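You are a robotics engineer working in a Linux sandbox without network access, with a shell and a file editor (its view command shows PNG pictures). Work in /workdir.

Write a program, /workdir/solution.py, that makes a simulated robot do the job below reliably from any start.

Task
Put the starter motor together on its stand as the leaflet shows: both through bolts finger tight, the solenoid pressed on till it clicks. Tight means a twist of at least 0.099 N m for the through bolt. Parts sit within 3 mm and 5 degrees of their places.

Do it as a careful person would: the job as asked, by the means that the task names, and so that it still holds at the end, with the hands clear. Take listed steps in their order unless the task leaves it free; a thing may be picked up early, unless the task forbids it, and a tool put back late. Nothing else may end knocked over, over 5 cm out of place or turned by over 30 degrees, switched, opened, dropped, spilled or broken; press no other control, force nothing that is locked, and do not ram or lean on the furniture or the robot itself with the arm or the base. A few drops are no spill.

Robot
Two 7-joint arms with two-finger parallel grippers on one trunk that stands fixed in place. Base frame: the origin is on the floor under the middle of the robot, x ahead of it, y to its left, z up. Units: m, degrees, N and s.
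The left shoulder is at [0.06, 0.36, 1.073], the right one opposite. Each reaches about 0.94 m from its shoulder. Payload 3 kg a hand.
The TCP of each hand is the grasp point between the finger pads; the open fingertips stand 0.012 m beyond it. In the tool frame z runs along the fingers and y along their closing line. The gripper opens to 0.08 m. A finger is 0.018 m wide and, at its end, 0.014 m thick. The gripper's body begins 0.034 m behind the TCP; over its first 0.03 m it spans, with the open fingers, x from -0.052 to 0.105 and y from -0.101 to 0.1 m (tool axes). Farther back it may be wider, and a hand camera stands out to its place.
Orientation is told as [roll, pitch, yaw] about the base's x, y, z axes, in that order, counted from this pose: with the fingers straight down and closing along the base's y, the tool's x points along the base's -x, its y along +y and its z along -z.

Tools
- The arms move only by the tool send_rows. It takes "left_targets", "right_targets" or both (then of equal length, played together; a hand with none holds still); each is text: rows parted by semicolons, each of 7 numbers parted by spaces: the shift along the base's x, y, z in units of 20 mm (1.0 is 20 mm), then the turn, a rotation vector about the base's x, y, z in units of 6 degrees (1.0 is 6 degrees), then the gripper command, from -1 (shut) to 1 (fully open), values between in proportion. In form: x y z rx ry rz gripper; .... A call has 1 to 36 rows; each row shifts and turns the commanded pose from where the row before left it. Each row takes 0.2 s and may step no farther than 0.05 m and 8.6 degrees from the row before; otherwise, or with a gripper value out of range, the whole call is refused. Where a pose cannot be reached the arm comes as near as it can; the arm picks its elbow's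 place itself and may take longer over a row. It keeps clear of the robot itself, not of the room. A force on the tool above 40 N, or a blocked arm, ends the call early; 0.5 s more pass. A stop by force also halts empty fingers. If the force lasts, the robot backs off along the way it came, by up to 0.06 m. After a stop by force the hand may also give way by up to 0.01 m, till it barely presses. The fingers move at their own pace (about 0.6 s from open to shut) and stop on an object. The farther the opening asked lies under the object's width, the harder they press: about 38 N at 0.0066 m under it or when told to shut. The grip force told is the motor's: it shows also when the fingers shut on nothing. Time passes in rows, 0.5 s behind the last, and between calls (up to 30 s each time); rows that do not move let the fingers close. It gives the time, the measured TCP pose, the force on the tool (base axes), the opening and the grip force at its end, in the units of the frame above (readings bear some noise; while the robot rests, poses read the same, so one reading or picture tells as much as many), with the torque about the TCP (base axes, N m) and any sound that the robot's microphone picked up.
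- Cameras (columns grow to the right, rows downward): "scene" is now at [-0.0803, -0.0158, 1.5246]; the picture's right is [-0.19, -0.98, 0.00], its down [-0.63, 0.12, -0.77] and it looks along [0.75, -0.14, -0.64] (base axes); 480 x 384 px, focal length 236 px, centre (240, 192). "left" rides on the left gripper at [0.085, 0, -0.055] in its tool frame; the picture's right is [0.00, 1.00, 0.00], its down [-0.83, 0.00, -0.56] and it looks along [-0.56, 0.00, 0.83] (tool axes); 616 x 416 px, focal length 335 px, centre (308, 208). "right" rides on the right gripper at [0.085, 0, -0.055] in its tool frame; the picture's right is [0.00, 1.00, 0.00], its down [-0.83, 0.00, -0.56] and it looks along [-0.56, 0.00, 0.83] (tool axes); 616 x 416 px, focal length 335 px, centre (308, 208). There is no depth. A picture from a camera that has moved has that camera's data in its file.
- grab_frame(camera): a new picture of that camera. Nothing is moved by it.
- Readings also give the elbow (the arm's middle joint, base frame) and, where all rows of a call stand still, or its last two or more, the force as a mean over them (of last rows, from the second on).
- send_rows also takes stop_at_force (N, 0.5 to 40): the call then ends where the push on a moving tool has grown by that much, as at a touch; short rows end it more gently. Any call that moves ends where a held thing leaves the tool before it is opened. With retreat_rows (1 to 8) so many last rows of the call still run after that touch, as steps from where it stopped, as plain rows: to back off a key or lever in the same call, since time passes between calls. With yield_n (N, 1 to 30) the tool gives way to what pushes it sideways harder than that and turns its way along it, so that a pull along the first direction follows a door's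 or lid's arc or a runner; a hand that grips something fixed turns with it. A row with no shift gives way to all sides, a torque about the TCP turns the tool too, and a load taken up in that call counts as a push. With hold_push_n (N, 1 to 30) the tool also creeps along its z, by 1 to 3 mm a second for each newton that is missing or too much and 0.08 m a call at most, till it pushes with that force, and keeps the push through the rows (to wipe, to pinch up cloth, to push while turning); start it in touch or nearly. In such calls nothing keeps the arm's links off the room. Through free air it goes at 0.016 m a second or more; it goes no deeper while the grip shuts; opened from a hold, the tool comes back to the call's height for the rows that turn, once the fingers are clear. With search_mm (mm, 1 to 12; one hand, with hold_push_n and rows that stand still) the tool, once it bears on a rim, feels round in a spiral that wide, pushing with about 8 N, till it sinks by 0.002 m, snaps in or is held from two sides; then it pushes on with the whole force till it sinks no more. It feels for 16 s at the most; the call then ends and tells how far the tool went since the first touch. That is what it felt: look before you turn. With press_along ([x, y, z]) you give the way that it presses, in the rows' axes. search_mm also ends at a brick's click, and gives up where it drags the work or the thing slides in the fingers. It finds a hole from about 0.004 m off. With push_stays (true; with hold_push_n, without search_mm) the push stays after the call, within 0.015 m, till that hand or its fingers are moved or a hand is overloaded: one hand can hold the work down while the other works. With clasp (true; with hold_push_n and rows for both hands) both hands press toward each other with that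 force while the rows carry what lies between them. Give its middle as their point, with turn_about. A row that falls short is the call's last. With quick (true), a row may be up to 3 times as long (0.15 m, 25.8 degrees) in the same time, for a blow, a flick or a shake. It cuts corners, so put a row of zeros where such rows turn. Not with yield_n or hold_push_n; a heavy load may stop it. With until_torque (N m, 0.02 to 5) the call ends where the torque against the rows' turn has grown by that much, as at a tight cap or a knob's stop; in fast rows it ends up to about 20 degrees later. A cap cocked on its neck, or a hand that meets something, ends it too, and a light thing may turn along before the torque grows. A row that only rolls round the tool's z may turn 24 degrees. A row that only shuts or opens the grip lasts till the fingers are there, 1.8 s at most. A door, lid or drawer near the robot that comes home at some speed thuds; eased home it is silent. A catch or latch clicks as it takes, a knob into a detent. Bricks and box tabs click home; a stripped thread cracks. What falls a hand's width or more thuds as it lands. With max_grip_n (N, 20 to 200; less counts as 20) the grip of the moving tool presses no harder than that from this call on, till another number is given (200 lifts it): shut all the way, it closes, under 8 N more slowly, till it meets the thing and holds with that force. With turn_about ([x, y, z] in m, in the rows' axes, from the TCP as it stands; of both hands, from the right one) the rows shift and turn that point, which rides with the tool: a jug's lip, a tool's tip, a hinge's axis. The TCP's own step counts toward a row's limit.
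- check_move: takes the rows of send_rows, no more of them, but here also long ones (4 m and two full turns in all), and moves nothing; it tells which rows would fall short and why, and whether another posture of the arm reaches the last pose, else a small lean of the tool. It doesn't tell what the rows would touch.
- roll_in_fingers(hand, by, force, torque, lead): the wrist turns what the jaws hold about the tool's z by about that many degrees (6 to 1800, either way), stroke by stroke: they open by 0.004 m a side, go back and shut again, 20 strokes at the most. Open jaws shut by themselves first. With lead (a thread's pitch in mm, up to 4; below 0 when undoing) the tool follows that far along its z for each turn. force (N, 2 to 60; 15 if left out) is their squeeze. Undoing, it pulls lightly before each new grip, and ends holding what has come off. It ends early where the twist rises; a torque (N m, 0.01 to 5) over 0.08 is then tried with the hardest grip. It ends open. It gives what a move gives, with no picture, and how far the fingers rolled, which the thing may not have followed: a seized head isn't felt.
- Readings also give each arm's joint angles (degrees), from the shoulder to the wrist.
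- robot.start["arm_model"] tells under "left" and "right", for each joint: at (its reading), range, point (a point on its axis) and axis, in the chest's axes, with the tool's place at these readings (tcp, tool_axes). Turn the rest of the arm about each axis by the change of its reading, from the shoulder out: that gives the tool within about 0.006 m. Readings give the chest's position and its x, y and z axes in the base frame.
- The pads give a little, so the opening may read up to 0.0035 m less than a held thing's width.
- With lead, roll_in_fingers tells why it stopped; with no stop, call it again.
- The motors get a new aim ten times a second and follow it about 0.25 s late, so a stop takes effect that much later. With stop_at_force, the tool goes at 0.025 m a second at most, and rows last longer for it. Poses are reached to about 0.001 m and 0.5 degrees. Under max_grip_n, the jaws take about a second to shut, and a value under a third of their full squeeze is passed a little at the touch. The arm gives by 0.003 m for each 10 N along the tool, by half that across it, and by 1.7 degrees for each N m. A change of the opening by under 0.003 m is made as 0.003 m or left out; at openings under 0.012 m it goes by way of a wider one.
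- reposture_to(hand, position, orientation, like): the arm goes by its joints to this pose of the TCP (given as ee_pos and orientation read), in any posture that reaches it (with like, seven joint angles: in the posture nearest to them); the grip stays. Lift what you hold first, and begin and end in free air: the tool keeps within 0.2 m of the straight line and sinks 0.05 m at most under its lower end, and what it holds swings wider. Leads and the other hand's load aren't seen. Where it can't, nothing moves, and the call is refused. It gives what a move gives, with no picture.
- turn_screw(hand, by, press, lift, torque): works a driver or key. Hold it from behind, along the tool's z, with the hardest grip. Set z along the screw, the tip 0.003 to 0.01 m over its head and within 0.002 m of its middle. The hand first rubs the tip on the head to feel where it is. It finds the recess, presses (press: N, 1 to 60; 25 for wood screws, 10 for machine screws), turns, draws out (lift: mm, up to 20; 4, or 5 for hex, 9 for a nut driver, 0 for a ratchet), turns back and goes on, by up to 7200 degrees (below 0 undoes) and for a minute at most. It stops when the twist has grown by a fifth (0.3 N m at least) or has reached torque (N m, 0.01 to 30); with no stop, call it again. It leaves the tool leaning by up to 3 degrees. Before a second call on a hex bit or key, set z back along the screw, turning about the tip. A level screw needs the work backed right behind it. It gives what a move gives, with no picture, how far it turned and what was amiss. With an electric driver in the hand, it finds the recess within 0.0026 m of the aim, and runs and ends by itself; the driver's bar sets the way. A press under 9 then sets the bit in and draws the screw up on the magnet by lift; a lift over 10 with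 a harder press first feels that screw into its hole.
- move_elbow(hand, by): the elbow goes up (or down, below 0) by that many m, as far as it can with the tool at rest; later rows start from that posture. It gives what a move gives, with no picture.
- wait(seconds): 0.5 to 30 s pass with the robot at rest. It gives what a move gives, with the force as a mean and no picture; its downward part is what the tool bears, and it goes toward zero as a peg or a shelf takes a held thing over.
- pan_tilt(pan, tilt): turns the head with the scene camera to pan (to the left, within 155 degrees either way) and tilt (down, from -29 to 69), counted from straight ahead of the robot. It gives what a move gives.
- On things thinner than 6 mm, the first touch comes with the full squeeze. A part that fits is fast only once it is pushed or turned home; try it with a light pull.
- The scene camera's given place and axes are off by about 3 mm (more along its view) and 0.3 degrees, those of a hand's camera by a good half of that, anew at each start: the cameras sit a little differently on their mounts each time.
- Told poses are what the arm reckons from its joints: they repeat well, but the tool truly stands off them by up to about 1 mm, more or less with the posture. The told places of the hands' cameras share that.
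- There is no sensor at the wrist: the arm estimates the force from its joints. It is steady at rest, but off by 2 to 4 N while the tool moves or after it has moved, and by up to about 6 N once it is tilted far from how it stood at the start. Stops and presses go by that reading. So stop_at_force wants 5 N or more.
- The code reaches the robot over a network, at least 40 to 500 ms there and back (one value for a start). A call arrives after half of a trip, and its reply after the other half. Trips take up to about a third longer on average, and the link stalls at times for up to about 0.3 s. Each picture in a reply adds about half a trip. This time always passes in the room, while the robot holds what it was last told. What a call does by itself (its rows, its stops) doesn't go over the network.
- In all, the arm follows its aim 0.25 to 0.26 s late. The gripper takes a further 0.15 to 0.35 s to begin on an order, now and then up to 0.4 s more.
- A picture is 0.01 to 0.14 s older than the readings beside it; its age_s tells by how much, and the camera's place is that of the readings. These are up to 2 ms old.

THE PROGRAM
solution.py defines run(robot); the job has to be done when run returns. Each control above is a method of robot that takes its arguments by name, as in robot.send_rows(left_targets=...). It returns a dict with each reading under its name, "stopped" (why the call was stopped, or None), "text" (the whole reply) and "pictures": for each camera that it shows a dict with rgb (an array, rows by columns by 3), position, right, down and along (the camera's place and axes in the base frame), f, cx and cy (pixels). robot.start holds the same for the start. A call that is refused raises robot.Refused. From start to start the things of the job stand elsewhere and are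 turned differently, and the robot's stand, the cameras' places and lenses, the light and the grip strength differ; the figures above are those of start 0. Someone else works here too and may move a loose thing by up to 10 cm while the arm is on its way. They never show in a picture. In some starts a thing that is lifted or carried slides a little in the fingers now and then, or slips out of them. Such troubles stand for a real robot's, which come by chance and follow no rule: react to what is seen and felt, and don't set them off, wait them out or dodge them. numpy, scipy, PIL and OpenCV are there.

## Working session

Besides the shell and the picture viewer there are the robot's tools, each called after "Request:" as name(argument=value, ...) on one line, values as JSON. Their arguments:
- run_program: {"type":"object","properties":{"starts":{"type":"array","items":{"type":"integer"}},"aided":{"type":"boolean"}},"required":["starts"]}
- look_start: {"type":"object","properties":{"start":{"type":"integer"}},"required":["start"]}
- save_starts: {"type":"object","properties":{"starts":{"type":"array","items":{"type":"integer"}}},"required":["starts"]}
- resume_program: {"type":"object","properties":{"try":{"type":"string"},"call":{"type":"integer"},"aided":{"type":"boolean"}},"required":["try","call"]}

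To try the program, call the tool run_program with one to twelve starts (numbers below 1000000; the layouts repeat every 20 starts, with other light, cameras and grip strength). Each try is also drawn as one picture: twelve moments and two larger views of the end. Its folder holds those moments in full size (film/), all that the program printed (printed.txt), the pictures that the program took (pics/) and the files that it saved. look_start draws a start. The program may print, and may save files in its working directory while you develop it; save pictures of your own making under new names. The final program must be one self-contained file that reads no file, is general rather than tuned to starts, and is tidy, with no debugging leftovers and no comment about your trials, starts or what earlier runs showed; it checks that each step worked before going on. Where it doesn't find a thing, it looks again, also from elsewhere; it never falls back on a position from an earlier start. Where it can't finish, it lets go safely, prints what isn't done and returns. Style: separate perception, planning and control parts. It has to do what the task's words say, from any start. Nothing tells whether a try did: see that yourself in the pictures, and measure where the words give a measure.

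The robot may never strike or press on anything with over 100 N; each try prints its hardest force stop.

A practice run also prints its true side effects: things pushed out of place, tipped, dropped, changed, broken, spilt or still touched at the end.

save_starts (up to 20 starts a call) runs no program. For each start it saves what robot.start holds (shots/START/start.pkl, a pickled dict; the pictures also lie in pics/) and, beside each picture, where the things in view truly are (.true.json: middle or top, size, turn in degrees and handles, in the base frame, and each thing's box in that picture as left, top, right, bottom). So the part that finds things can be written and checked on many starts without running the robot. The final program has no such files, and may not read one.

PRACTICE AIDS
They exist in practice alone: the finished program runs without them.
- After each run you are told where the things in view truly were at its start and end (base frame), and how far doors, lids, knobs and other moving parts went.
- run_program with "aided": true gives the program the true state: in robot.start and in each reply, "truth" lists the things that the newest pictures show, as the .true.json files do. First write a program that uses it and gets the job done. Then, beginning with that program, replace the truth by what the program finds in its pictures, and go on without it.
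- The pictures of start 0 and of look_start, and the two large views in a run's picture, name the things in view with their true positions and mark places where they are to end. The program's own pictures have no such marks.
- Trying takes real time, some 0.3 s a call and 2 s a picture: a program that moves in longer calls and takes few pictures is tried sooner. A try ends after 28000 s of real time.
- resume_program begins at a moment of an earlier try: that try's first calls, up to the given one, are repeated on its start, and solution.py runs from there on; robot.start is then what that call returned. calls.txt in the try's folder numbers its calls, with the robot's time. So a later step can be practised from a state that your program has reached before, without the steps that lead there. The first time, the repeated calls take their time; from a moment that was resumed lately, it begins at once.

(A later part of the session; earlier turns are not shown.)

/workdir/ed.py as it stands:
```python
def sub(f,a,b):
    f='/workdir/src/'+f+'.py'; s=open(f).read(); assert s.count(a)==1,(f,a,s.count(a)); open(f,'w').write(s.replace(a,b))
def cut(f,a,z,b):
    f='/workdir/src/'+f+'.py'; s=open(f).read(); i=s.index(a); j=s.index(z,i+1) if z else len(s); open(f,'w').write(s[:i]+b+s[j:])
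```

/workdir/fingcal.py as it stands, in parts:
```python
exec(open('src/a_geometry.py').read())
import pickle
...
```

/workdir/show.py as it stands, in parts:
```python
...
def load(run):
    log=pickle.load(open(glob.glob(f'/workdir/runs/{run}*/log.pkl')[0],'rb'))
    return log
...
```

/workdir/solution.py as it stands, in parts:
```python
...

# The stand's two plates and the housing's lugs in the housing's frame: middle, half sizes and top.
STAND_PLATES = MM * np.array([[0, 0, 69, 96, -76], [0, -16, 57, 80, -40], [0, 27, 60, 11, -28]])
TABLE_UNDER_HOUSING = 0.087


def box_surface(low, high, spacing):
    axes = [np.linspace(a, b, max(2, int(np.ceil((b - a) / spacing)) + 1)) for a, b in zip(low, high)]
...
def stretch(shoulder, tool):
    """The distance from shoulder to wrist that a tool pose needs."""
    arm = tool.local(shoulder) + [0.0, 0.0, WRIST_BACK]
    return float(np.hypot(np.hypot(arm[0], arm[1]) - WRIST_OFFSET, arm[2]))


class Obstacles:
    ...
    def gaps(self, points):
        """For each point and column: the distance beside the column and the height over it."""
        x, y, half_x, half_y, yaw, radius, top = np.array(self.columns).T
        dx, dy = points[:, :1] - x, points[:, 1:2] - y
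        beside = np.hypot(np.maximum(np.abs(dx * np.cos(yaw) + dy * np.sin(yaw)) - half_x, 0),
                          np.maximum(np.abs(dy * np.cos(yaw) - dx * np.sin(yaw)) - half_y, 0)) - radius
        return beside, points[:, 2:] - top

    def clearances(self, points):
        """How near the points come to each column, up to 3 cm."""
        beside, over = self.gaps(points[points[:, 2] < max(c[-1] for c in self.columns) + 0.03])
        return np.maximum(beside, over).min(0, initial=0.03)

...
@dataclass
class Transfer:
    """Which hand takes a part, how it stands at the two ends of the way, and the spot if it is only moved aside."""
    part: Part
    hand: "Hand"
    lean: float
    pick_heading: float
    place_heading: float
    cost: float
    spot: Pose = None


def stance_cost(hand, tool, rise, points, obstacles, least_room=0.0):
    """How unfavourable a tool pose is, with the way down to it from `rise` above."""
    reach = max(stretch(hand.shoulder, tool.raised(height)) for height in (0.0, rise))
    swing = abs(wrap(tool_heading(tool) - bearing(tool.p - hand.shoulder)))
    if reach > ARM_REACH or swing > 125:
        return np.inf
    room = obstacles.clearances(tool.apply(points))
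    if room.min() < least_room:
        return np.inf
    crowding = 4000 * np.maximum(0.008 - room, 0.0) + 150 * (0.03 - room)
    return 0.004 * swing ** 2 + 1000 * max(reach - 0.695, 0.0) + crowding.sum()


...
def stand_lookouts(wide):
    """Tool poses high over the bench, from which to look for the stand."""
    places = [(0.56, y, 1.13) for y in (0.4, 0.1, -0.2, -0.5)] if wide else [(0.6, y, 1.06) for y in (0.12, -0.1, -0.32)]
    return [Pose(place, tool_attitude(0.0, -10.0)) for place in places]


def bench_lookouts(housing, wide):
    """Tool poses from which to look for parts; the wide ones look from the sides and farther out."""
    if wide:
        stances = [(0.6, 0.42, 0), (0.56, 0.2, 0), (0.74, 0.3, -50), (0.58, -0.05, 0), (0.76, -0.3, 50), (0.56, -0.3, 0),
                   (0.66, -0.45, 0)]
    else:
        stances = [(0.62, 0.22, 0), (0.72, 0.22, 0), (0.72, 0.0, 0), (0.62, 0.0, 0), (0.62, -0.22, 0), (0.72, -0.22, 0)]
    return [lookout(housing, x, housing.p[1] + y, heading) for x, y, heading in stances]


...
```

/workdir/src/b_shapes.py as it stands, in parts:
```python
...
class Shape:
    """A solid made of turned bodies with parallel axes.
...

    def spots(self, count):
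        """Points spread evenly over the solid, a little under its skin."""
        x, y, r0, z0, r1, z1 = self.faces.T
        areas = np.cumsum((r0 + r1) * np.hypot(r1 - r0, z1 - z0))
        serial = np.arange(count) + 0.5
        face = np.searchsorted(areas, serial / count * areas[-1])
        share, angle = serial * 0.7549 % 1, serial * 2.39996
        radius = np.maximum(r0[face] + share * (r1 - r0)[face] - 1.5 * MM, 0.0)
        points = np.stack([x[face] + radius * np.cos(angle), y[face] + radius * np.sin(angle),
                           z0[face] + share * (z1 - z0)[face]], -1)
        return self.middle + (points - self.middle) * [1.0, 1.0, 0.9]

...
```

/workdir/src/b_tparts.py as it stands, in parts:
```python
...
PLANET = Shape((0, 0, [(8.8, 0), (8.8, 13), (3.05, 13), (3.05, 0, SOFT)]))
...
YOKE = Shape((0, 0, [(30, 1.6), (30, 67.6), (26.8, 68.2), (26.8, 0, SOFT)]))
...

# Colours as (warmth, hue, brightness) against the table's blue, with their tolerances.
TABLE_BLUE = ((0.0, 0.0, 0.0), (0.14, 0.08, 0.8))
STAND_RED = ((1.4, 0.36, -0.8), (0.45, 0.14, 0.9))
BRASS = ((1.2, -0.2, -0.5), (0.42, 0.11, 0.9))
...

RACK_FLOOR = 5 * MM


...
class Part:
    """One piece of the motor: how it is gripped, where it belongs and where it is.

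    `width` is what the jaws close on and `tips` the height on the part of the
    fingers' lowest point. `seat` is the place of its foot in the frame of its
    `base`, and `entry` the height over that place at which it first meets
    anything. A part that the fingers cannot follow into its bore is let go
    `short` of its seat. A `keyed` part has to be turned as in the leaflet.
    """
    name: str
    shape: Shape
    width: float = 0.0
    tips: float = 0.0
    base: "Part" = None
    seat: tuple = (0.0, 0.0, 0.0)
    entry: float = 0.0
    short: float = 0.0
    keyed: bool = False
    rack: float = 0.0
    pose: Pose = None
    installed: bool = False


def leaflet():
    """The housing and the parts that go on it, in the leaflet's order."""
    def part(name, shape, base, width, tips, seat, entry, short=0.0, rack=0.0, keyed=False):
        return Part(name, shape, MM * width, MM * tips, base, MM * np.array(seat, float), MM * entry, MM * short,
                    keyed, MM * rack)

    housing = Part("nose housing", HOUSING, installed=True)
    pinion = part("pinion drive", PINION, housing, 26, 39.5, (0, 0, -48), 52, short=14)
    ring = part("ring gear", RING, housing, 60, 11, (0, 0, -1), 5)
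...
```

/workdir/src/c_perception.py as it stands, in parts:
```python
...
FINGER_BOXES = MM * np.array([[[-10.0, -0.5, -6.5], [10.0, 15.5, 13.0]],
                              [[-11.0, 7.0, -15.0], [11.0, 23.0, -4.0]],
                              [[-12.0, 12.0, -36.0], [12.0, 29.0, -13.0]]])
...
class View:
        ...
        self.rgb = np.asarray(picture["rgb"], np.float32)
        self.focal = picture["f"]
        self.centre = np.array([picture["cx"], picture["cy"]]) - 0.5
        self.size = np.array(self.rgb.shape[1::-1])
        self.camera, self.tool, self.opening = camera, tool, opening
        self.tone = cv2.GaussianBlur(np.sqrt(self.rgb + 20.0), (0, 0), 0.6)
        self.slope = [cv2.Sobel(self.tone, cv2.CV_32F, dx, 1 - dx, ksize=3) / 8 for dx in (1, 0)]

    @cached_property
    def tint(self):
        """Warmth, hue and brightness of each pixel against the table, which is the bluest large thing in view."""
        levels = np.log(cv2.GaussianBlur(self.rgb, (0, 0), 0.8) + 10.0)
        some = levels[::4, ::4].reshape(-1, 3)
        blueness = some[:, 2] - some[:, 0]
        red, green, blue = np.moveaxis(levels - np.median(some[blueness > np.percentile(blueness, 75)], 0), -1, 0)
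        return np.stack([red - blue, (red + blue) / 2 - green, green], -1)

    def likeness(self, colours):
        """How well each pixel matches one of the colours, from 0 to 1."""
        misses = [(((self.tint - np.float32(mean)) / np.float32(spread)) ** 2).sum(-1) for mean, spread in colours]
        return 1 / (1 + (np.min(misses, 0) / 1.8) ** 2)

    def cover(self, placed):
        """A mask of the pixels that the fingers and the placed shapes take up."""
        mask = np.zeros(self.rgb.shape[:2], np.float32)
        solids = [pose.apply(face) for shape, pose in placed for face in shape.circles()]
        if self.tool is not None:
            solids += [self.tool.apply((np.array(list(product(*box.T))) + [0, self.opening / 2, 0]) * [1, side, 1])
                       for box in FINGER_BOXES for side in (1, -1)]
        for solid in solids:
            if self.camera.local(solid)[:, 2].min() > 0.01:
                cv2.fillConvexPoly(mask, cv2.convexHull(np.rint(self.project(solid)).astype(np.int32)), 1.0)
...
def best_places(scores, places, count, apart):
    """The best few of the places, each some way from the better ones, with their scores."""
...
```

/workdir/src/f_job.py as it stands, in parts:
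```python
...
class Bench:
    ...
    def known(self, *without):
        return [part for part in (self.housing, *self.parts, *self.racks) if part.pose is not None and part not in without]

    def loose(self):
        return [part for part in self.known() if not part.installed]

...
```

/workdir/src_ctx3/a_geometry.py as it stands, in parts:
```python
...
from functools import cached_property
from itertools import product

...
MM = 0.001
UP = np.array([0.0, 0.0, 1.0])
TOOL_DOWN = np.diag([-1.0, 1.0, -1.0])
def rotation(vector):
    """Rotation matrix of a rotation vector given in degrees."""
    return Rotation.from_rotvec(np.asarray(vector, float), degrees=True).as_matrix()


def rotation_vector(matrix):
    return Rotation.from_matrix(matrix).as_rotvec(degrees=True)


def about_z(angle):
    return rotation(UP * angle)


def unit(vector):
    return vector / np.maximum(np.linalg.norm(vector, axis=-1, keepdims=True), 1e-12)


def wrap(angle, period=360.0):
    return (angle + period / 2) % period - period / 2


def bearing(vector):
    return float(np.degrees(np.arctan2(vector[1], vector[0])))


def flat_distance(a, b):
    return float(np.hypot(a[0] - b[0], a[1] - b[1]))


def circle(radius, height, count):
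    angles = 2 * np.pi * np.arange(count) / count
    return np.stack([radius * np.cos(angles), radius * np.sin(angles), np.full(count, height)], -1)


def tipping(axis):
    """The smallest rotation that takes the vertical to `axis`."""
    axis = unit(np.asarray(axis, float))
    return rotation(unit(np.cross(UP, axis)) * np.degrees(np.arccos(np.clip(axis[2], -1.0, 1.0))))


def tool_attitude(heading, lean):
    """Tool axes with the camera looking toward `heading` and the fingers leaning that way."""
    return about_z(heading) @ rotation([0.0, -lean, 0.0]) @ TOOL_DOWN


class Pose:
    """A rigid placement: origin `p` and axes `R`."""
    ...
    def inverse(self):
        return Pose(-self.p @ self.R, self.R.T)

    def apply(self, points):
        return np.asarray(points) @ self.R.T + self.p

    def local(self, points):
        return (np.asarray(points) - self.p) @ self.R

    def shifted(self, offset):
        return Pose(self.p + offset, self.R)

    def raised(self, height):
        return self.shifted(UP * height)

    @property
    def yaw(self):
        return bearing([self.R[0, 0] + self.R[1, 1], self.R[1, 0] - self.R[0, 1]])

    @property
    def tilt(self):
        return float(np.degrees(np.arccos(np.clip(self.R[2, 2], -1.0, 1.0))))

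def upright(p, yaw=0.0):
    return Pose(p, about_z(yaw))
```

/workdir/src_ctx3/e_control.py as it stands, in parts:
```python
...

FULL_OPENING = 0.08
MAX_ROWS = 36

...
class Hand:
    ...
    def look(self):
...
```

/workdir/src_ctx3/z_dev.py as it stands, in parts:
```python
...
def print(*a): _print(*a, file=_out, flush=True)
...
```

```bash
cd /workdir; cp -r src src_ctx4
python3 - <<'EOF'
from ed import *
sub('a_geometry','''def tipping(axis):
    """The smallest rotation that takes the vertical to `axis`."""
    axis = unit(np.asarray(axis, float))
    return rotation(unit(np.cross(UP, axis)) * np.degrees(np.arccos(np.clip(axis[2], -1.0, 1.0))))
''','''def aligning(a, b):
    """The smallest rotation that takes one unit vector to another."""
    return rotation(unit(np.cross(a, b)) * np.degrees(np.arccos(np.clip(np.dot(a, b), -1.0, 1.0))))
''')
sub('a_geometry','''        return self.shifted(UP * height)
''','''        return self.shifted(UP * height)

    def advanced(self, distance):
        return self.shifted(self.R[:, 2] * distance)

    def turned(self, turn, pivot):
        """The pose after a rotation about a point; both are given in the base frame."""
        return Pose(pivot + turn @ (self.p - pivot), turn @ self.R)
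''')
sub('a_geometry','from itertools import product','from itertools import islice, product')
sub('b_shapes','''    def spots(self, count):''','''    @cached_property
    def girths(self):
        """Points along the axis, a millimetre apart, and the main body's width at each."""
        _, _, r0, z0, r1, z1 = Shape(self.bodies[0]).faces.T
        heights = np.arange(z0.min() + MM / 2, z1.max(), MM)[:, None]
        share = (heights - z0) / (z1 - z0)
        return UP * heights, 2 * np.where((share >= 0) & (share <= 1), r0 + share * (r1 - r0), 0.0).max(1)

    @cached_property
    def skin(self):
        """Points all over the surface but for the bores, under a centimetre apart."""
        rings = {(x, y, *ring) for x, y, r0, z0, r1, z1 in self.faces if z1 > z0
                 for ring in np.linspace([r0, z0], [r1, z1], 2 + int(np.hypot(r1 - r0, z1 - z0) / 0.008)).round(4).tolist()}
        return np.concatenate([circle(r, z, 4 + int(r / MM)) + [x, y, 0.0] for x, y, r, z in sorted(rings)])

    def spots(self, count):''')
sub('b_tparts','''    `short` of its seat. A `keyed` part has to be turned as in the leaflet.
''','''    `short` of its seat. A `keyed` part has to be turned as in the leaflet. A
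    part that cannot stand on its own is kept so deep in a `rack`. A part is
    `astray` once it has left its place unseen and may lie any way up.
''')
sub('b_tparts','''    installed: bool = False

''','''    installed: bool = False
    astray: bool = False

    @property
    def middle(self):
        return self.pose.apply(self.shape.middle)

    def lose(self):
        self.pose, self.installed, self.astray = None, False, True

''')
sub('b_tparts','''

# Colours as''','''
REVERSIBLE = (PLANET, YOKE)

# Colours as''')
EOF
cat > src/d_planning.py <<'EOF'


# =============================================================================
# Planning
# =============================================================================

ARM_REACH = 0.712
WRIST_BACK, WRIST_OFFSET = 0.207, 0.088
FULL_OPENING = 0.08
JAW_MARGIN, RELEASE_MARGIN = 0.014, 0.01
HOVER, STANDOFF = 0.05, 0.13
LOOKOUT_HEIGHT = 0.24
ELBOW_ROOM = 0.003
HEADINGS = np.arange(-180.0, 180.0, 7.5)
LEANS = (0.0, 6.0, 12.0, 17.0, 22.0, 26.0, 30.0, 34.0, 38.0, 42.0)
BACKWARD_LEANS = (-10.0, -20.0, -30.0)
FREE_LEANS = (-55.0, -45.0, -35.0, -20.0, 0.0, 15.0, 25.0, 35.0)
TOP_GRIP_TILT = 35.0

# Palm, camera, its bracket and wrist as boxes in the tool frame.
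BODY_BOXES = MM * np.array([[[-52, -103, -64], [24, 103, -34]], [[-52, -103, -105], [31, 103, -60]],
                            [[72, -17, -80], [105, 17, -47]], [[24, -17, -85], [72, 17, -55]],
                            [[-50, -50, -250], [50, 50, -105]]])


def box_surface(low, high, spacing):
    axes = [np.linspace(a, b, max(2, int(np.ceil((b - a) / spacing)) + 1)) for a, b in zip(low, high)]
    points = np.stack(np.meshgrid(*axes), -1).reshape(-1, 3)
    return points[(np.isclose(points, low) | np.isclose(points, high)).sum(1) >= 1]


BODY_POINTS = np.concatenate([box_surface(*box, 0.018) for box in BODY_BOXES])
FINGER_POINTS = np.concatenate([box_surface(low + MM, high - MM, 0.009) for low, high in FINGER_BOXES])


def hand_points(opening):
    finger = FINGER_POINTS + [0.0, min(opening, FULL_OPENING) / 2, 0.0]
    return np.concatenate([BODY_POINTS, finger, finger * [1, -1, 1]])


def hand_gap(points, opening, retreat=0.0):
    """How near points in the tool frame come to the hand as it draws back so far; below 0 inside it."""
    boxes = np.concatenate([BODY_BOXES, FINGER_BOXES + [0.0, min(opening, FULL_OPENING) / 2, 0.0]])
    folded = np.stack([points[:, 0], np.abs(points[:, 1]), points[:, 2]])
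    low, high = (boxes[:, 0] - UP * retreat).T[..., None], boxes[:, 1].T[..., None]
    return float(np.maximum(low - folded[:, None], folded[:, None] - high).max(0).min())


def stretch(shoulder, tool):
    """The distance from shoulder to wrist that a tool pose needs."""
    arm = tool.local(shoulder) + [0.0, 0.0, WRIST_BACK]
    return float(np.hypot(np.hypot(arm[0], arm[1]) - WRIST_OFFSET, arm[2]))


def swing(shoulder, tool):
    """How far the wrist is wound from where the camera looks away from the shoulder."""
    return wrap(Pose(R=tool.R @ TOOL_DOWN).yaw - bearing(tool.p - shoulder))


class Obstacles:
    """What is known on the bench, but for some parts, as upright columns with rounded boxes for footprints."""

    def __init__(self, bench, *without):
        self.columns = []
        housing = bench.housing.pose
        self.add((0.0, 0.0), bench.table if housing else 0.0, half=(2.0, 2.0))
        for x, y, half_x, half_y, top in STAND_PLATES if housing else ():
            centre = housing.apply([x, y, top])
            self.add(centre, centre[2], half=(half_x, half_y), yaw=housing.yaw)
        for part in bench.known(*without):
            (self.add_standing if part.pose.tilt < STANDING_TILT else self.add_fallen)(part.shape, part.pose)
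        self.columns = np.array(self.columns)

    def add(self, centre, top, radius=0.0, half=(0.0, 0.0), yaw=0.0):
        self.columns.append((centre[0], centre[1], *half, np.radians(yaw), radius, top))

    def add_standing(self, shape, pose):
        corners = shape.faces[:, :4]
        for x, y, radius, z in corners:
            same = (corners[:, 0] == x) & (corners[:, 1] == y)
            if (same & (corners[:, 2] >= radius) & (corners[:, 3] >= z)).sum() == 1:
                centre = pose.apply([x, y, z])
                self.add(centre, centre[2] + radius * np.sin(np.radians(pose.tilt)), radius)

    def add_fallen(self, shape, pose):
        points = pose.apply(shape.skin)
        points = points[np.argsort(-points[:, 2])]
        for point in points[np.unique(np.rint(points[:, :2] / 0.01), axis=0, return_index=True)[1]]:
            self.add(point, point[2], 0.006)

    def gaps(self, points):
        """For each point and column: the distance beside the column and the height over it."""
        x, y, half_x, half_y, yaw, radius, top = self.columns.T
        dx, dy = points[:, :1] - x, points[:, 1:2] - y
        beside = np.hypot(np.maximum(np.abs(dx * np.cos(yaw) + dy * np.sin(yaw)) - half_x, 0),
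                          np.maximum(np.abs(dy * np.cos(yaw) - dx * np.sin(yaw)) - half_y, 0)) - radius
        return beside, points[:, 2:] - top

    def low(self, points):
        return points[points[:, 2] < self.columns[:, -1].max() + 0.03]

    def clearances(self, points):
        """How near the points come to each column, up to 3 cm."""
        return np.maximum(*self.gaps(self.low(points))).min(0, initial=0.03)

    def lift_needed(self, points, margin):
        beside, over = self.gaps(self.low(points))
        return float(np.where(beside < margin, margin - over, 0.0).max(initial=0.0))


def stance_cost(hand, tool, rise, points, obstacles, least_room=0.0):
    """How unfavourable a tool pose is, with the way down to it from `rise` above."""
    reach = max(stretch(hand.shoulder, tool.raised(height)) for height in (0.0, rise))
    wound = swing(hand.shoulder, tool) * np.sign(hand.shoulder[1])
    if reach > ARM_REACH or not -150 < wound < 112:
        return np.inf
    room = obstacles.clearances(tool.apply(points))
    if room.min() < least_room:
        return np.inf
    crowding = 4000 * np.maximum(0.008 - room, 0.0) + 150 * (0.03 - room)
    return 0.004 * wound ** 2 + 1000 * max(reach - 0.695, 0.0) + crowding.sum()


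# ---- Lookouts and routes ----------------------------------------------------

def stand_lookouts(wide):
    """Tool poses high over the bench, from which to look for the stand."""
    places = [(0.56, y, 1.13) for y in (0.4, 0.1, -0.2, -0.5)] if wide else [(0.6, y, 1.06) for y in (0.12, -0.1, -0.32)]
    return [Pose(place, tool_attitude(0.0, -10.0)) for place in places]


def lookout(bench, x, y, heading=0.0):
    return Pose([x, y, bench.table + LOOKOUT_HEIGHT], tool_attitude(heading, -15.0))


def bench_lookouts(bench, wide):
    """Tool poses from which to look for parts; the wide ones look from the sides and farther out."""
    if wide:
        stances = [(0.6, 0.42, 0), (0.56, 0.2, 0), (0.74, 0.3, -50), (0.58, -0.05, 0), (0.76, -0.3, 50), (0.56, -0.3, 0),
                   (0.66, -0.45, 0)]
    else:
        stances = [(0.62, 0.22, 0), (0.72, 0.22, 0), (0.72, 0.0, 0), (0.62, 0.0, 0), (0.62, -0.22, 0), (0.72, -0.22, 0)]
    return [lookout(bench, x, bench.housing.pose.p[1] + y, heading) for x, y, heading in stances]


def close_lookout(place, distance, hand, turn, obstacles):
    """A tool pose from which the hand's camera sees a place from nearby, as steeply as the arm's reach allows."""
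    tools = []
    for lean in (0.0, 10.0, 20.0, 30.0):
        tool = Pose(place, tool_attitude(bearing(place - hand.shoulder) + turn, lean)) @ Pose([0.01, 0.0, -distance])
        tools.append(tool.raised(obstacles.lift_needed(tool.apply(hand_points(FULL_OPENING)), 0.03)))
    return min(tools, key=lambda tool: max(stretch(hand.shoulder, tool), ARM_REACH))


def between(start, goal, share):
    turn = rotation(share * rotation_vector(goal.R @ start.R.T))
    return Pose(start.p + share * (goal.p - start.p), turn @ start.R)


def sweep(start, goal, shoulder, count):
    """Tool poses along the straight way from start to goal, turning the way that the wrist can follow."""
    first, last = (bearing(pose.p - shoulder) + swing(shoulder, pose) for pose in (start, goal))
    aligned = Pose(goal.p, about_z(first - last) @ goal.R)
    poses = {share: between(start, aligned, share) for share in np.linspace(0.0, 1.0, count + 1)}
    return [pose.turned(about_z(share * (last - first)), pose.p) for share, pose in poses.items()]


def plan_route(start, goal, shoulder, points, obstacles, margin):
    """Waypoints up, across and down, no higher than it takes to keep the given points of the hand clear."""
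    rough = sweep(start, goal, shoulder, 4)
    angle = sum(np.linalg.norm(rotation_vector(b.R @ a.R.T)) for a, b in zip(rough, rough[1:]))
    count = int(max(np.linalg.norm(goal.p - start.p) / 0.035, angle / 8.0)) + 1
    level = min(start.p[2], goal.p[2])
    way = [pose.raised(level - pose.p[2]) for pose in sweep(start, goal, shoulder, 3 * count)]
    lifts = np.array([obstacles.lift_needed(pose.apply(points), margin) for pose in way])
    lifts = np.array([lifts[max(i - 3, 0):i + 4].max() for i in range(0, len(way), 3)])
    lifts[0], lifts[-1] = max(lifts[0], start.p[2] - level), max(lifts[-1], goal.p[2] - level)
    lifts = np.minimum(np.maximum.accumulate(lifts), np.maximum.accumulate(lifts[::-1])[::-1])
    return [pose.raised(lift) for pose, lift in zip(way[::3], lifts)] + [goal]


# ---- Standing parts ---------------------------------------------------------

@dataclass
class Transfer:
    """One carry of a part.

    The hand closes across `width` in the tool pose `pick`, having come from the
    direction `back`, and carries the part to the tool pose `place`. That is the
    part's seat, unless it is put `aside` on the table or handed `onward`.
    """
    part: Part
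    hand: "Hand"
    pick: Pose
    back: np.ndarray
    width: float
    cost: float
    place: Pose = None
    aside: bool = False
    onward: "Transfer" = None

    @property
    def held(self):
        return self.pick.inverse() @ self.part.pose

    def following(self, before, after):
        """The same transfer for a part that has turned out to be a little off its expected pose."""
        pivot = UP * before.local(self.pick.p)[2]
        turn = aligning(before.R[:, 2], after.R[:, 2])
        pick = self.pick.turned(turn, before.apply(pivot)).shifted(after.apply(pivot) - before.apply(pivot))
        return replace(self, pick=pick, back=turn @ self.back)


def cheapest(plans):
    return sorted((plan for plan in plans if np.isfinite(plan.cost)), key=lambda plan: plan.cost)


def top_grip(part, place, heading, lean):
    """The tool pose that grips the part from its top when it stands at `place`."""
    tips_under_tcp = 0.012 * np.cos(np.radians(lean)) + 0.009 * abs(np.sin(np.radians(lean)))
    return Pose(place.apply(UP * (part.tips + tips_under_tcp)), aligning(UP, place.R[:, 2]) @ tool_attitude(heading, lean))


def top_grip_costs(part, place, rise, hand, lean, obstacles, least_room=0.0, turn=0.0):
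    """The cost of the top grip on the part at `place`, for each of the headings."""
    points = hand_points(part.width + JAW_MARGIN)
    return np.array([stance_cost(hand, top_grip(part, place, heading + turn, lean), rise, points, obstacles, least_room)
                     for heading in HEADINGS])


def rise_over_seat(part):
    """How far over the place where it is let go a part is first held up for a look."""
    return max(part.entry - part.short + 0.02, 0.045)


def plan_carries(part, release, rise, hands, obstacles, least_room, leans):
    """Ways to take the part by its top and bring it to the pose in which it is let go, the best first."""
    turn = wrap(release.yaw - part.pose.yaw, part.shape.period) if part.keyed else 0.0
    plans = []
    for hand, lean in product(hands, leans):
        picks = top_grip_costs(part, part.pose, HOVER, hand, lean, obstacles, least_room)
        if np.isfinite(picks.min()):
            costs = picks[:, None] + top_grip_costs(part, release, rise, hand, lean, obstacles, turn=turn) + abs(lean)
            if part.keyed:
                further = np.abs(wrap(HEADINGS[:, None] - HEADINGS))
                costs += np.where(np.abs(wrap(further, part.shape.period)) > 1.0, np.inf, 3 * further)
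            first, last = HEADINGS[list(np.unravel_index(costs.argmin(), costs.shape))]
            plans.append(Transfer(part, hand, top_grip(part, part.pose, first, lean), part.pose.R[:, 2], part.width,
                                  costs.min(), top_grip(part, release, last + turn, lean)))
    return cheapest(plans)


def plan_installs(part, bench, hands, obstacles, least_room=ELBOW_ROOM):
    if part.pose.tilt > TOP_GRIP_TILT:
        return []
    release = bench.seat(part).raised(part.short)
    return plan_carries(part, release, rise_over_seat(part), hands, obstacles, least_room, LEANS)


def free_spots(part, bench, obstacles, near, avoid):
    """A few places on the bare table with room for the part, near one point and away from another."""
    places = bench.clear_table
    beside, over = obstacles.gaps(places)
    room = np.where(over < -MM, beside, 1.0).min(1) - part.shape.radius
    merits = (1.0 + np.minimum(room, 0.07) + np.minimum(np.linalg.norm(places - avoid, axis=1) - 0.2, 0.0)
              - 0.1 * np.linalg.norm(places - near, axis=1) + np.minimum(places[:, 0] - places[:, 0].min() - 0.05, 0.0))
    return [place for place, _ in best_places(np.where(room > 0.025, merits, 0.0), places, 4, 0.06)]


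def plan_asides(part, spot, bench, hands, obstacles):
    """Ways to take a standing part by its top and stand it on the spot."""
    if part.rack or part.pose.tilt > TOP_GRIP_TILT:
        return []
    plans = plan_carries(part, upright(spot, part.pose.yaw), HOVER, hands, obstacles, ELBOW_ROOM, LEANS + BACKWARD_LEANS)
    return [replace(plan, aside=True) for plan in plans]


# ---- Fallen parts -----------------------------------------------------------

def side_grip(part, attitude, height, obstacles):
    """The grip across the part's axis at some height, as (tool, width, cost); None if the hand does not fit."""
    axis_points, girths = part.shape.girths
    tool = Pose(part.pose.apply(UP * height), attitude).advanced(-3.5 * MM)
    for _ in range(2):
        on_pad = tool.local(part.pose.apply(axis_points)) - UP * 3.5 * MM
        widths = girths[(np.abs(on_pad[:, 0]) < 8.5 * MM) & (np.abs(on_pad[:, 2]) < 7.5 * MM)]
        width = widths.max(initial=0.0)
        contact = (widths > width - 1.2 * MM).sum()
        if contact < 3:
            return None
        tool = tool.raised(obstacles.lift_needed(tool.apply(hand_points(width + JAW_MARGIN)), 2.5 * MM))
    skin = tool.local(part.pose.apply(part.shape.skin))
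    descent = np.concatenate([skin - depth * attitude[2] for depth in (0.0, 0.012, 0.024, 0.04)])
    if (hand_gap(skin, width) < -1.2 * MM or hand_gap(skin, width + RELEASE_MARGIN, STANDOFF) < MM
            or hand_gap(descent, width + JAW_MARGIN) < 2 * MM):
        return None
    return tool, width, 150 / contact + 400 * abs(height - part.shape.middle[2]) + 60 * abs(attitude[2, 1])


def plan_side_grips(part, hands, obstacles):
    """Ways to close the jaws across the part as it lies, the best first."""
    axis = part.pose.R[:, 2]
    level = unit(np.cross(axis, UP + [1e-3, 0.0, 0.0]))
    closings = [rotation(axis * turn) @ level for turn in HEADINGS[::4]]
    heights = np.linspace(-5 * MM, part.shape.height + 5 * MM, 12)
    plans = []
    for closing, lean, height in product((option for option in closings if abs(option[2]) < 0.52), FREE_LEANS, heights):
        attitude = tool_attitude(bearing(closing) - 90.0, lean)
        grip = side_grip(part, aligning(attitude[:, 1], closing) @ attitude, height, obstacles)
        for hand in hands if grip else ():
            tool, width, cost = grip
            cost += stance_cost(hand, tool, HOVER, hand_points(width + JAW_MARGIN), obstacles, 2 * MM) + 0.2 * abs(lean)
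            plans.append(Transfer(part, hand, tool, UP, width, cost))
    return cheapest(plans)


def varied(plans, count):
    """The first plans, leaving out those that take the part much as an earlier one does."""
    kept = []
    for plan in plans:
        if len(kept) < count and not any(
                other.hand is plan.hand and np.linalg.norm(other.pick.p - plan.pick.p) < 0.015
                and np.linalg.norm(other.pick.R - plan.pick.R) < 0.2 for other in kept):
            kept.append(plan)
    return kept


def release_lean(grip, tilt, tolerance):
    """The tool's lean in which the gripped part meets the table nearest to a tilt, as (cost, lean)."""
    shape, held = grip.part.shape, grip.held
    skin, points = held.apply(shape.skin), hand_points(grip.width + RELEASE_MARGIN)
    options = [(np.inf, 0.0)]
    for lean in np.arange(-65.0, 46.0, 5.0):
        attitude = tool_attitude(0.0, lean)
        reached = Pose(R=attitude @ held.R).tilt
        miss = min(abs(reached - tilt), abs(180 - reached - tilt) if shape in REVERSIBLE else np.inf)
        if miss <= tolerance and (points @ attitude[2]).min() > (skin @ attitude[2]).min() + 2.5 * MM:
            options.append((60 * miss / tolerance + 0.2 * abs(lean), lean))
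    return min(options)


def plan_set_downs(grips, spots, obstacles, tilt, tolerance):
    """Ways to put a gripped part on one of the spots with about the given tilt, the best first."""
    leans = {id(grip): release_lean(grip, tilt, tolerance) for grip in grips}
    plans = []
    for grip in varied((grip for grip in grips if np.isfinite(leans[id(grip)][0])), 24):
        (cost, lean), shape, held = leans[id(grip)], grip.part.shape, grip.held
        points = hand_points(grip.width + RELEASE_MARGIN)
        points = np.concatenate([points, points - UP * 0.03, held.apply(shape.skin) + 5 * MM * tool_attitude(0.0, lean)[2]])
        options = []
        for spot, heading in product(spots, HEADINGS[::2]):
            pose = Pose(R=tool_attitude(heading, lean)) @ held
            place = Pose(spot - [*pose.apply(shape.middle)[:2], pose.apply(shape.skin)[:, 2].min()], tool_attitude(heading, lean))
            total = grip.cost + cost + stance_cost(grip.hand, place, HOVER, points, obstacles, 2 * MM)
            options.append(replace(grip, place=place, cost=total + 50 * flat_distance(spot, grip.pick.p), aside=True))
        plans += cheapest(options)[:1]
    return cheapest(plans)


def righting_tilt(shape):
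    """The tilt from which a part that is let go on the table safely rocks upright."""
    toppling = np.degrees(np.arctan2(shape.girths[1][:3].max(), shape.height))
    return min(toppling - 14.0, 30.0)


def meeting_pose(giver, taker, relative, place, points, obstacles):
    """The giver's tool pose for a hand-over with the taker's tool at `relative` to it, as (cost, pose)."""
    facing = aligning(unit(relative.R[:, 2] - UP), np.array([0.0, np.sign(giver.shoulder[1]), 0.0]))
    options = [(np.inf, None)]
    for pitch in HEADINGS[::2]:
        tool = Pose(place, rotation([0.0, pitch, 0.0]) @ facing)
        tools = {giver: tool, taker: tool @ relative}
        if all(pose.R[2, 2] < 0.1 and pose.R[0, 2] > -0.1 for pose in tools.values()):
            options.append((sum(stance_cost(hand, pose, 0.0, points, obstacles, 0.015) for hand, pose in tools.items()), tool))
    return min(options, key=lambda option: option[0])


def plan_landings(part, release, rise, hand, obstacles, aside):
    """Top grips on the part as it lies now with which the hand could bring it to `release`."""
    plans = []
    for lean in LEANS[::2] + BACKWARD_LEANS[1:2]:
        costs = top_grip_costs(part, release, rise, hand, lean, obstacles) + 0.3 * abs(lean)
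        for turn in HEADINGS[::2]:
            misfit = np.abs(wrap(HEADINGS - release.yaw - turn, part.shape.period)) if part.keyed and not aside else 0.0
            allowed = np.where(misfit < 4.0, costs, np.inf)
            plans.append(Transfer(part, hand, part.pose @ top_grip(part, Pose(), turn, lean), UP, part.width, allowed.min(),
                                  top_grip(part, release, HEADINGS[allowed.argmin()], lean), aside))
    return cheapest(plans)


def plan_hand_overs(grips, spots, bench, hands, obstacles):
    """Ways to pass the part to the other hand, which takes it by its top and stands it on a spot or in its seat."""
    part, plans = grips[0].part, []
    meeting = np.array([0.63, np.mean([hand.shoulder[1] for hand in hands]), bench.table + 0.2])
    for giver, taker in (hands, hands[::-1]):
        if part.rack:
            landings = plan_landings(part, bench.seat(part).raised(part.short), rise_over_seat(part), taker, obstacles, False)
        else:
            spot = min(spots, key=lambda option: flat_distance(option, taker.shoulder))
            landings = plan_landings(part, upright(spot), HOVER, taker, obstacles, True)
        for grip in varied((grip for grip in grips if grip.hand is giver), 14):
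            options = []
            for landing in landings:
                relative = grip.pick.inverse() @ landing.pick
                gap = hand_gap(relative.local(hand_points(grip.width)), part.width + JAW_MARGIN, STANDOFF)
                if gap > 4 * MM:
                    gap = min(gap, hand_gap(relative.apply(hand_points(part.width)), grip.width + RELEASE_MARGIN, STANDOFF))
                if gap > 4 * MM:
                    cost, place = meeting_pose(giver, taker, relative, meeting, hand_points(FULL_OPENING), obstacles)
                    if place:
                        onward = replace(landing, pick=place @ relative, back=-place.R @ relative.R[:, 2])
                        cost += grip.cost + landing.cost + 5000 * max(0.015 - gap, 0.0)
                        options.append(replace(grip, place=place, cost=cost, onward=onward))
            plans += cheapest(options)[:1]
    return cheapest(plans)


# ---- What to do next --------------------------------------------------------

def plan_own_steps(part, bench, hands, *without):
    """Transfers of the part that bring it nearer to its seat, the most promising first."""
    obstacles = Obstacles(bench, part, *without)
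    yield from plan_installs(part, bench, hands, obstacles)[:3]
    spots = free_spots(part, bench, obstacles, part.pose.p, bench.housing.pose.p)
    for spot in spots:
        plans = plan_asides(part, spot, bench, hands, obstacles)[:1]
        if plans and plan_installs(replace(part, pose=upright(spot, part.pose.yaw)), bench, hands, obstacles):
            yield from plans
    grips = plan_side_grips(part, hands, obstacles) if part.pose.tilt > STANDING_TILT else []
    if grips and spots:
        if not part.rack:
            yield from plan_set_downs(grips, spots, obstacles, 0.0, righting_tilt(part.shape))[:8]
        yield from plan_hand_overs(grips, spots, bench, hands, obstacles)[:8]
        spots = free_spots(part, bench, obstacles, bench.housing.pose.p * [0.8, 0.5, 1.0], part.pose.p)
        yield from plan_set_downs(grips, spots, obstacles, part.pose.tilt, 30.0)[:8]


def plan_clearing(other, avoid, bench, hands):
    """Transfers that take a part out of the way."""
    obstacles = Obstacles(bench, other)
    spots = free_spots(other, bench, obstacles, other.pose.p, avoid)
    for spot in spots:
        yield from plan_asides(other, spot, bench, hands, obstacles)[:1]
    if other.pose.tilt > STANDING_TILT:
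        yield from plan_set_downs(plan_side_grips(other, hands, obstacles), spots, obstacles, other.pose.tilt, 30.0)[:4]


def plan_steps(parts, bench, hands):
    """Transfers toward installing any one of the parts, or toward making room for that; the most promising first."""
    yield from cheapest(plan for part in parts for plan in plan_installs(part, bench, hands, Obstacles(bench, part))[:1])
    for part in parts:
        yield from plan_own_steps(part, bench, hands)
    part = parts[0]
    ends = (part.middle, bench.seat(part).p)
    crowd = [(other, min(ends, key=lambda end: flat_distance(end, other.middle))) for other in bench.loose()
             if other is not part and (not other.rack or other.pose.tilt > STANDING_TILT)]
    crowd = sorted(crowd, key=lambda entry: flat_distance(entry[0].middle, entry[1]))[:4]
    for other, end in crowd:
        if any(plan_own_steps(part, bench, hands, other)):
            yield from plan_clearing(other, end, bench, hands)
    yield from plan_installs(part, bench, hands, Obstacles(bench, part), least_room=0.0)[:3]
    for other, end in crowd:
        yield from plan_clearing(other, end, bench, hands)
EOF
python3 - <<'EOF'
from ed import *
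sub('e_control','FULL_OPENING = 0.08\n','')
sub('b_tparts','''RACK_FLOOR = 5 * MM
''','''# The stand's two plates and the housing's lugs in the housing's frame: middle, half sizes and top.
STAND_PLATES = MM * np.array([[0, 0, 69, 96, -76], [0, -16, 57, 80, -40], [0, 27, 60, 11, -28]])
TABLE_UNDER_HOUSING = 87 * MM
RACK_FLOOR = 5 * MM
STANDING_TILT = 10.0
''')
EOF
grep -n "tipping" src/*.py; grep -h "nose housing" runs/018_start5/log.pkl >/dev/null; python3 - <<'EOF'
import pickle,glob
for r in sorted(glob.glob('/workdir/runs/018*/log.pkl')):
    L=pickle.load(open(r,'rb'))
    h=[t for e in L for t in e['truth'] if 'housing' in t['name']]
    f=[round(float(__import__('numpy').degrees(__import__('numpy').arctan2(x['pose'][1][1,0],x['pose'][1][0,0]))),1) for e in L for x in e['fits'] if 'housing' in x['name']]
    print(r[18:30],h[0] if h else None,f)
EOF
```

```text
start10/log. {'name': 'starter nose housing', 'centre': [0.77, -0.142, 0.79], 'size': [0.124, 0.114, 0.082], 'yaw': -90.0, 'tilt': 0, 'foot_top_z': [0.749, 0.831]} [0.2, 0.1, 0.1, 0.3, 0.2]
start11/log. {'name': 'starter nose housing', 'centre': [0.77, -0.142, 0.79], 'size': [0.124, 0.114, 0.082], 'yaw': -90.0, 'tilt': 0, 'foot_top_z': [0.749, 0.831]} [-0.1, -0.1, -0.4, -0.4]
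start12/log. {'name': 'starter nose housing', 'centre': [0.77, -0.142, 0.79], 'size': [0.124, 0.114, 0.082], 'yaw': -90.0, 'tilt': 0, 'foot_top_z': [0.749, 0.831]} [-0.0, -0.1]
start13/log. {'name': 'starter nose housing', 'centre': [0.77, -0.142, 0.79], 'size': [0.124, 0.114, 0.082], 'yaw': -90.0, 'tilt': 0, 'foot_top_z': [0.749, 0.831]} [0.1, 0.1]
start14/log. {'name': 'starter nose housing', 'centre': [0.77, -0.142, 0.79], 'size': [0.124, 0.114, 0.082], 'yaw': -90.0, 'tilt': 0, 'foot_top_z': [0.749, 0.831]} [0.1, -0.4, -0.2, -0.1]
start3/log.p {'name': 'starter nose housing', 'centre': [0.77, -0.142, 0.79], 'size': [0.124, 0.114, 0.082], 'yaw': -90.0, 'tilt': 0, 'foot_top_z': [0.749, 0.831]} [-0.0, -0.0]
start5/log.p {'name': 'starter nose housing', 'centre': [0.77, -0.142, 0.79], 'size': [0.124, 0.114, 0.082], 'yaw': -90.0, 'tilt': 0, 'foot_top_z': [0.749, 0.831]} [2.2, 2.3, 2.4, 2.4, 2.8]
start6/log.p {'name': 'starter nose housing', 'centre': [0.77, -0.142, 0.79], 'size': [0.124, 0.114, 0.082], 'yaw': -90.0, 'tilt': 0, 'foot_top_z': [0.749, 0.831]} [-0.3, -0.3]
start8/log.p {'name': 'starter nose housing', 'centre': [0.77, -0.142, 0.79], 'size': [0.124, 0.114, 0.082], 'yaw': -90.0, 'tilt': 0, 'foot_top_z': [0.749, 0.831]} [-0.1, -0.1, 0.4]
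start9/log.p {'name': 'starter nose housing', 'centre': [0.77, -0.142, 0.79], 'size': [0.124, 0.114, 0.082], 'yaw': -90.0, 'tilt': 0, 'foot_top_z': [0.749, 0.831]} [0.2, 0.1]
```

```bash
cd /workdir; wc -l src/*; grep -n "STANDING_TILT\|REVERSIBLE\|def lose\|def skin\|def aligning" src/[ab]*.py; cat cases.py
```

```text
  110 src/a_geometry.py
  143 src/b_shapes.py
  144 src/b_tparts.py
  519 src/c_perception.py
  463 src/d_planning.py
  144 src/e_control.py
  399 src/f_job.py
   66 src/z_dev.py
 1988 total
src/a_geometry.py:58:def aligning(a, b):
src/b_shapes.py:83:    def skin(self):
src/b_tparts.py:55:REVERSIBLE = (PLANET, YOKE)
src/b_tparts.py:78:STANDING_TILT = 10.0
src/b_tparts.py:120:    def lose(self):
exec(open('/workdir/show.py').read().split("if __name__")[0])
LOGS={}
def case(tag):
    r,i=tag.split('.'); d=glob.glob(f'/workdir/runs/02[0-9]_start{r}/cases.pkl')[0]; c=pickle.load(open(d,'rb'))[int(i)]
    if LOGS.get('r')!=r: LOGS.update(r=r,log=pickle.load(open(d.replace('cases','log'),'rb')))
    c['vs']=[mkview(dict(e,pic=dict(e['pic']))) for e in LOGS['log'][c['views'][0]:c['views'][1]]]
    c['C']=np.array(c['truth']['centre']); return c
def crop(v,C,half=.05,items=(),px=250):
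    size=2*half*v.focal/np.linalg.norm(C-v.camera.p)
    return cv2.resize(overlay(v,items,size=size,scale=px/size,centre=v.project(C)),(px,px))
def alltags(): return ['%s.%d'%(d.split('start')[1].split('/')[0],i) for d in sorted(glob.glob('/workdir/runs/020*/cases.pkl')) for i in range(len(pickle.load(open(d,'rb'))))]
if __name__=='__main__':
    ims=[];lab=[]
    for t in sys.argv[1:]:
        c=case(t); s=SH[c['name']]
        for v in (c['vs'][6:]*3)[:3]: ims.append(crop(v,c['C'],1.2*np.hypot(s.radius,s.height/2))); lab.append(t)
    mont(ims,'v/a.png',None,1,6,lab)
```

```bash
cd /workdir; grep -h -o "heard: [a-z ,]*" runs/*/out.txt | sort | uniq -c; grep -E "rolled|head" runs/017_start2/out.txt | cut -c1-170; grep -E "GONE|hover.*sup 0.[0-3]|SETBACK|=====|found" runs/017_start2/out.txt runs/018_start10/out.txt | grep -B1 -A3 -E "GONE|hover" | cut -c1-200 | head -40
```

```text
      7 heard: snap
     25 heard: thud
      5 heard: thud, thud
      2 heard: thud, thud, thud
      2 heard: thud, thud, thud, thud
  fit 85 head through bolt moved [0.1 0.3 5.6] [ 0.1  0.1 15.1] sup 0.82/118 at [ 811.8 -120.2  827.7] yaw 14.9
   TEXT ['fingers rolled: 900.0', 'strokes: 7']
rolled 900.0 None 585.0 {'fingers rolled': 900.0}
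  fit 86 head through bolt moved [-0.3 -0.3  6. ] [-0.   0.   0.4] sup 0.74/122 at [ 729.7 -120.5  828.1] yaw 0.2
   TEXT ['fingers rolled: 900.0', 'strokes: 7']
rolled 900.0 None 653.1 {'fingers rolled': 900.0}
  fit 87 head through bolt moved [-0.3  0.4  3.8] [-0.   0.  15.9] sup 0.82/118 at [ 811.8 -120.4  825.6] yaw 15.8
   TEXT ['fingers rolled: 900.0', 'strokes: 7']
rolled 900.0 None 721.8 {'fingers rolled': 900.0}
  fit 88 head through bolt moved [-0.6 -0.4  4.2] [-0.1  0.  18.3] sup 0.84/118 at [ 729.4 -120.6  826.3] yaw 18.1
   TEXT ['fingers rolled: 900.0', 'strokes: 7']
rolled 900.0 None 790.2 {'fingers rolled': 900.0}
  fit 89 head through bolt moved [-0.2  0.5  1.3] [ 0.  -0.  16.7] sup 0.78/118 at [ 811.8 -120.5  823.2] yaw 16.6
   TEXT ['fingers rolled: 244.0', 'strokes: 3']
rolled 243.7058627788764 None 817.1 {'fingers rolled': 244.0}
  fit 90 head through bolt moved [-0.6 -0.4  1.6] [-0.1 -0.  17.5] sup 0.73/118 at [ 729.3 -121.3  824.1] yaw 17.4
   TEXT ['fingers rolled: 358.0', 'strokes: 4']
rolled 358.4207283396508 None 854.5 {'fingers rolled': 358.0}
  fit 91 head through bolt moved [-0.6  0.5  1.1] [ 0.   0.1 13.8] sup 0.86/122 at [ 810.8 -120.5  823.1] yaw 13.6
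   TEXT ['fingers rolled: 160.0', 'strokes: 4']
rolled 188.99498527581946 the twist at the wrist rose to the torque asked for 888.7 {'fingers rolled': 160.0}
  fit 92 head through bolt moved [-0.2 -0.1  0.3] [-0.1  0.1 23.1] sup 0.77/122 at [ 729.6 -121.2  822.5] yaw 22.9
   TEXT ['fingers rolled: 27.0', 'strokes: 2']
rolled 180.0 the twist at the wrist rose to the torque asked for 911.6 {'fingers rolled': 27.0}
runs/017_start2/out.txt:===== ring gear 96.6
runs/017_start2/out.txt:  fit 17 hover ring gear moved [-7.9  8.4 -0. ] [-0.  0.  0.] sup 0.09/365 at [606.1 131.6 739. ] yaw 0.0
runs/017_start2/out.txt:SETBACK at call 49 [('left', array([ 500.9,  449.6, 1049.8]), 0.08), ('right', array([614.1, 124.1, 811.7]), 0.0798)]
runs/017_start2/out.txt:===== ring gear 109.6
runs/017_start2/out.txt:  found ring gear (array([616.4, 217.1, 740. ]), 0, 0.73)
--
runs/018_start10/out.txt:  found planet carrier None
runs/018_start10/out.txt:  fit 17 hover pinion drive moved [0.8 5.5 0. ] [-0.  0. -0.] sup 0.04/386 at [578.3  56.6 741.5] yaw -0.0
runs/018_start10/out.txt:SETBACK at call 45 [('left', array([ 500.3,  449.5, 1049.9]), 0.0799), ('right', array([577.5,  52.1, 843.6]), 0.0799)]
runs/018_start10/out.txt:===== pinion drive 125.5
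runs/018_start10/out.txt:  found pinion drive (array([579.4, -34.4, 741.4]), 0, 0.84)
--
runs/018_start10/out.txt:===== planet gear 259.5
runs/018_start10/out.txt:  fit 43 GONE end cover moved [-0.1  2.9 -0.6] [-0.   0.   3.2] sup 0.34/356 at [ 638.4 -395.   740.7] yaw 37.6
runs/018_start10/out.txt:SETBACK at call 131 [('left', array([ 627.3, -218.5,  814.6]), 0.0797), ('right', array([ 500.2, -450.1, 1050.4]), 0.0799)]
runs/018_start10/out.txt:===== planet gear 287.9
runs/018_start10/out.txt:  found end cover None
```

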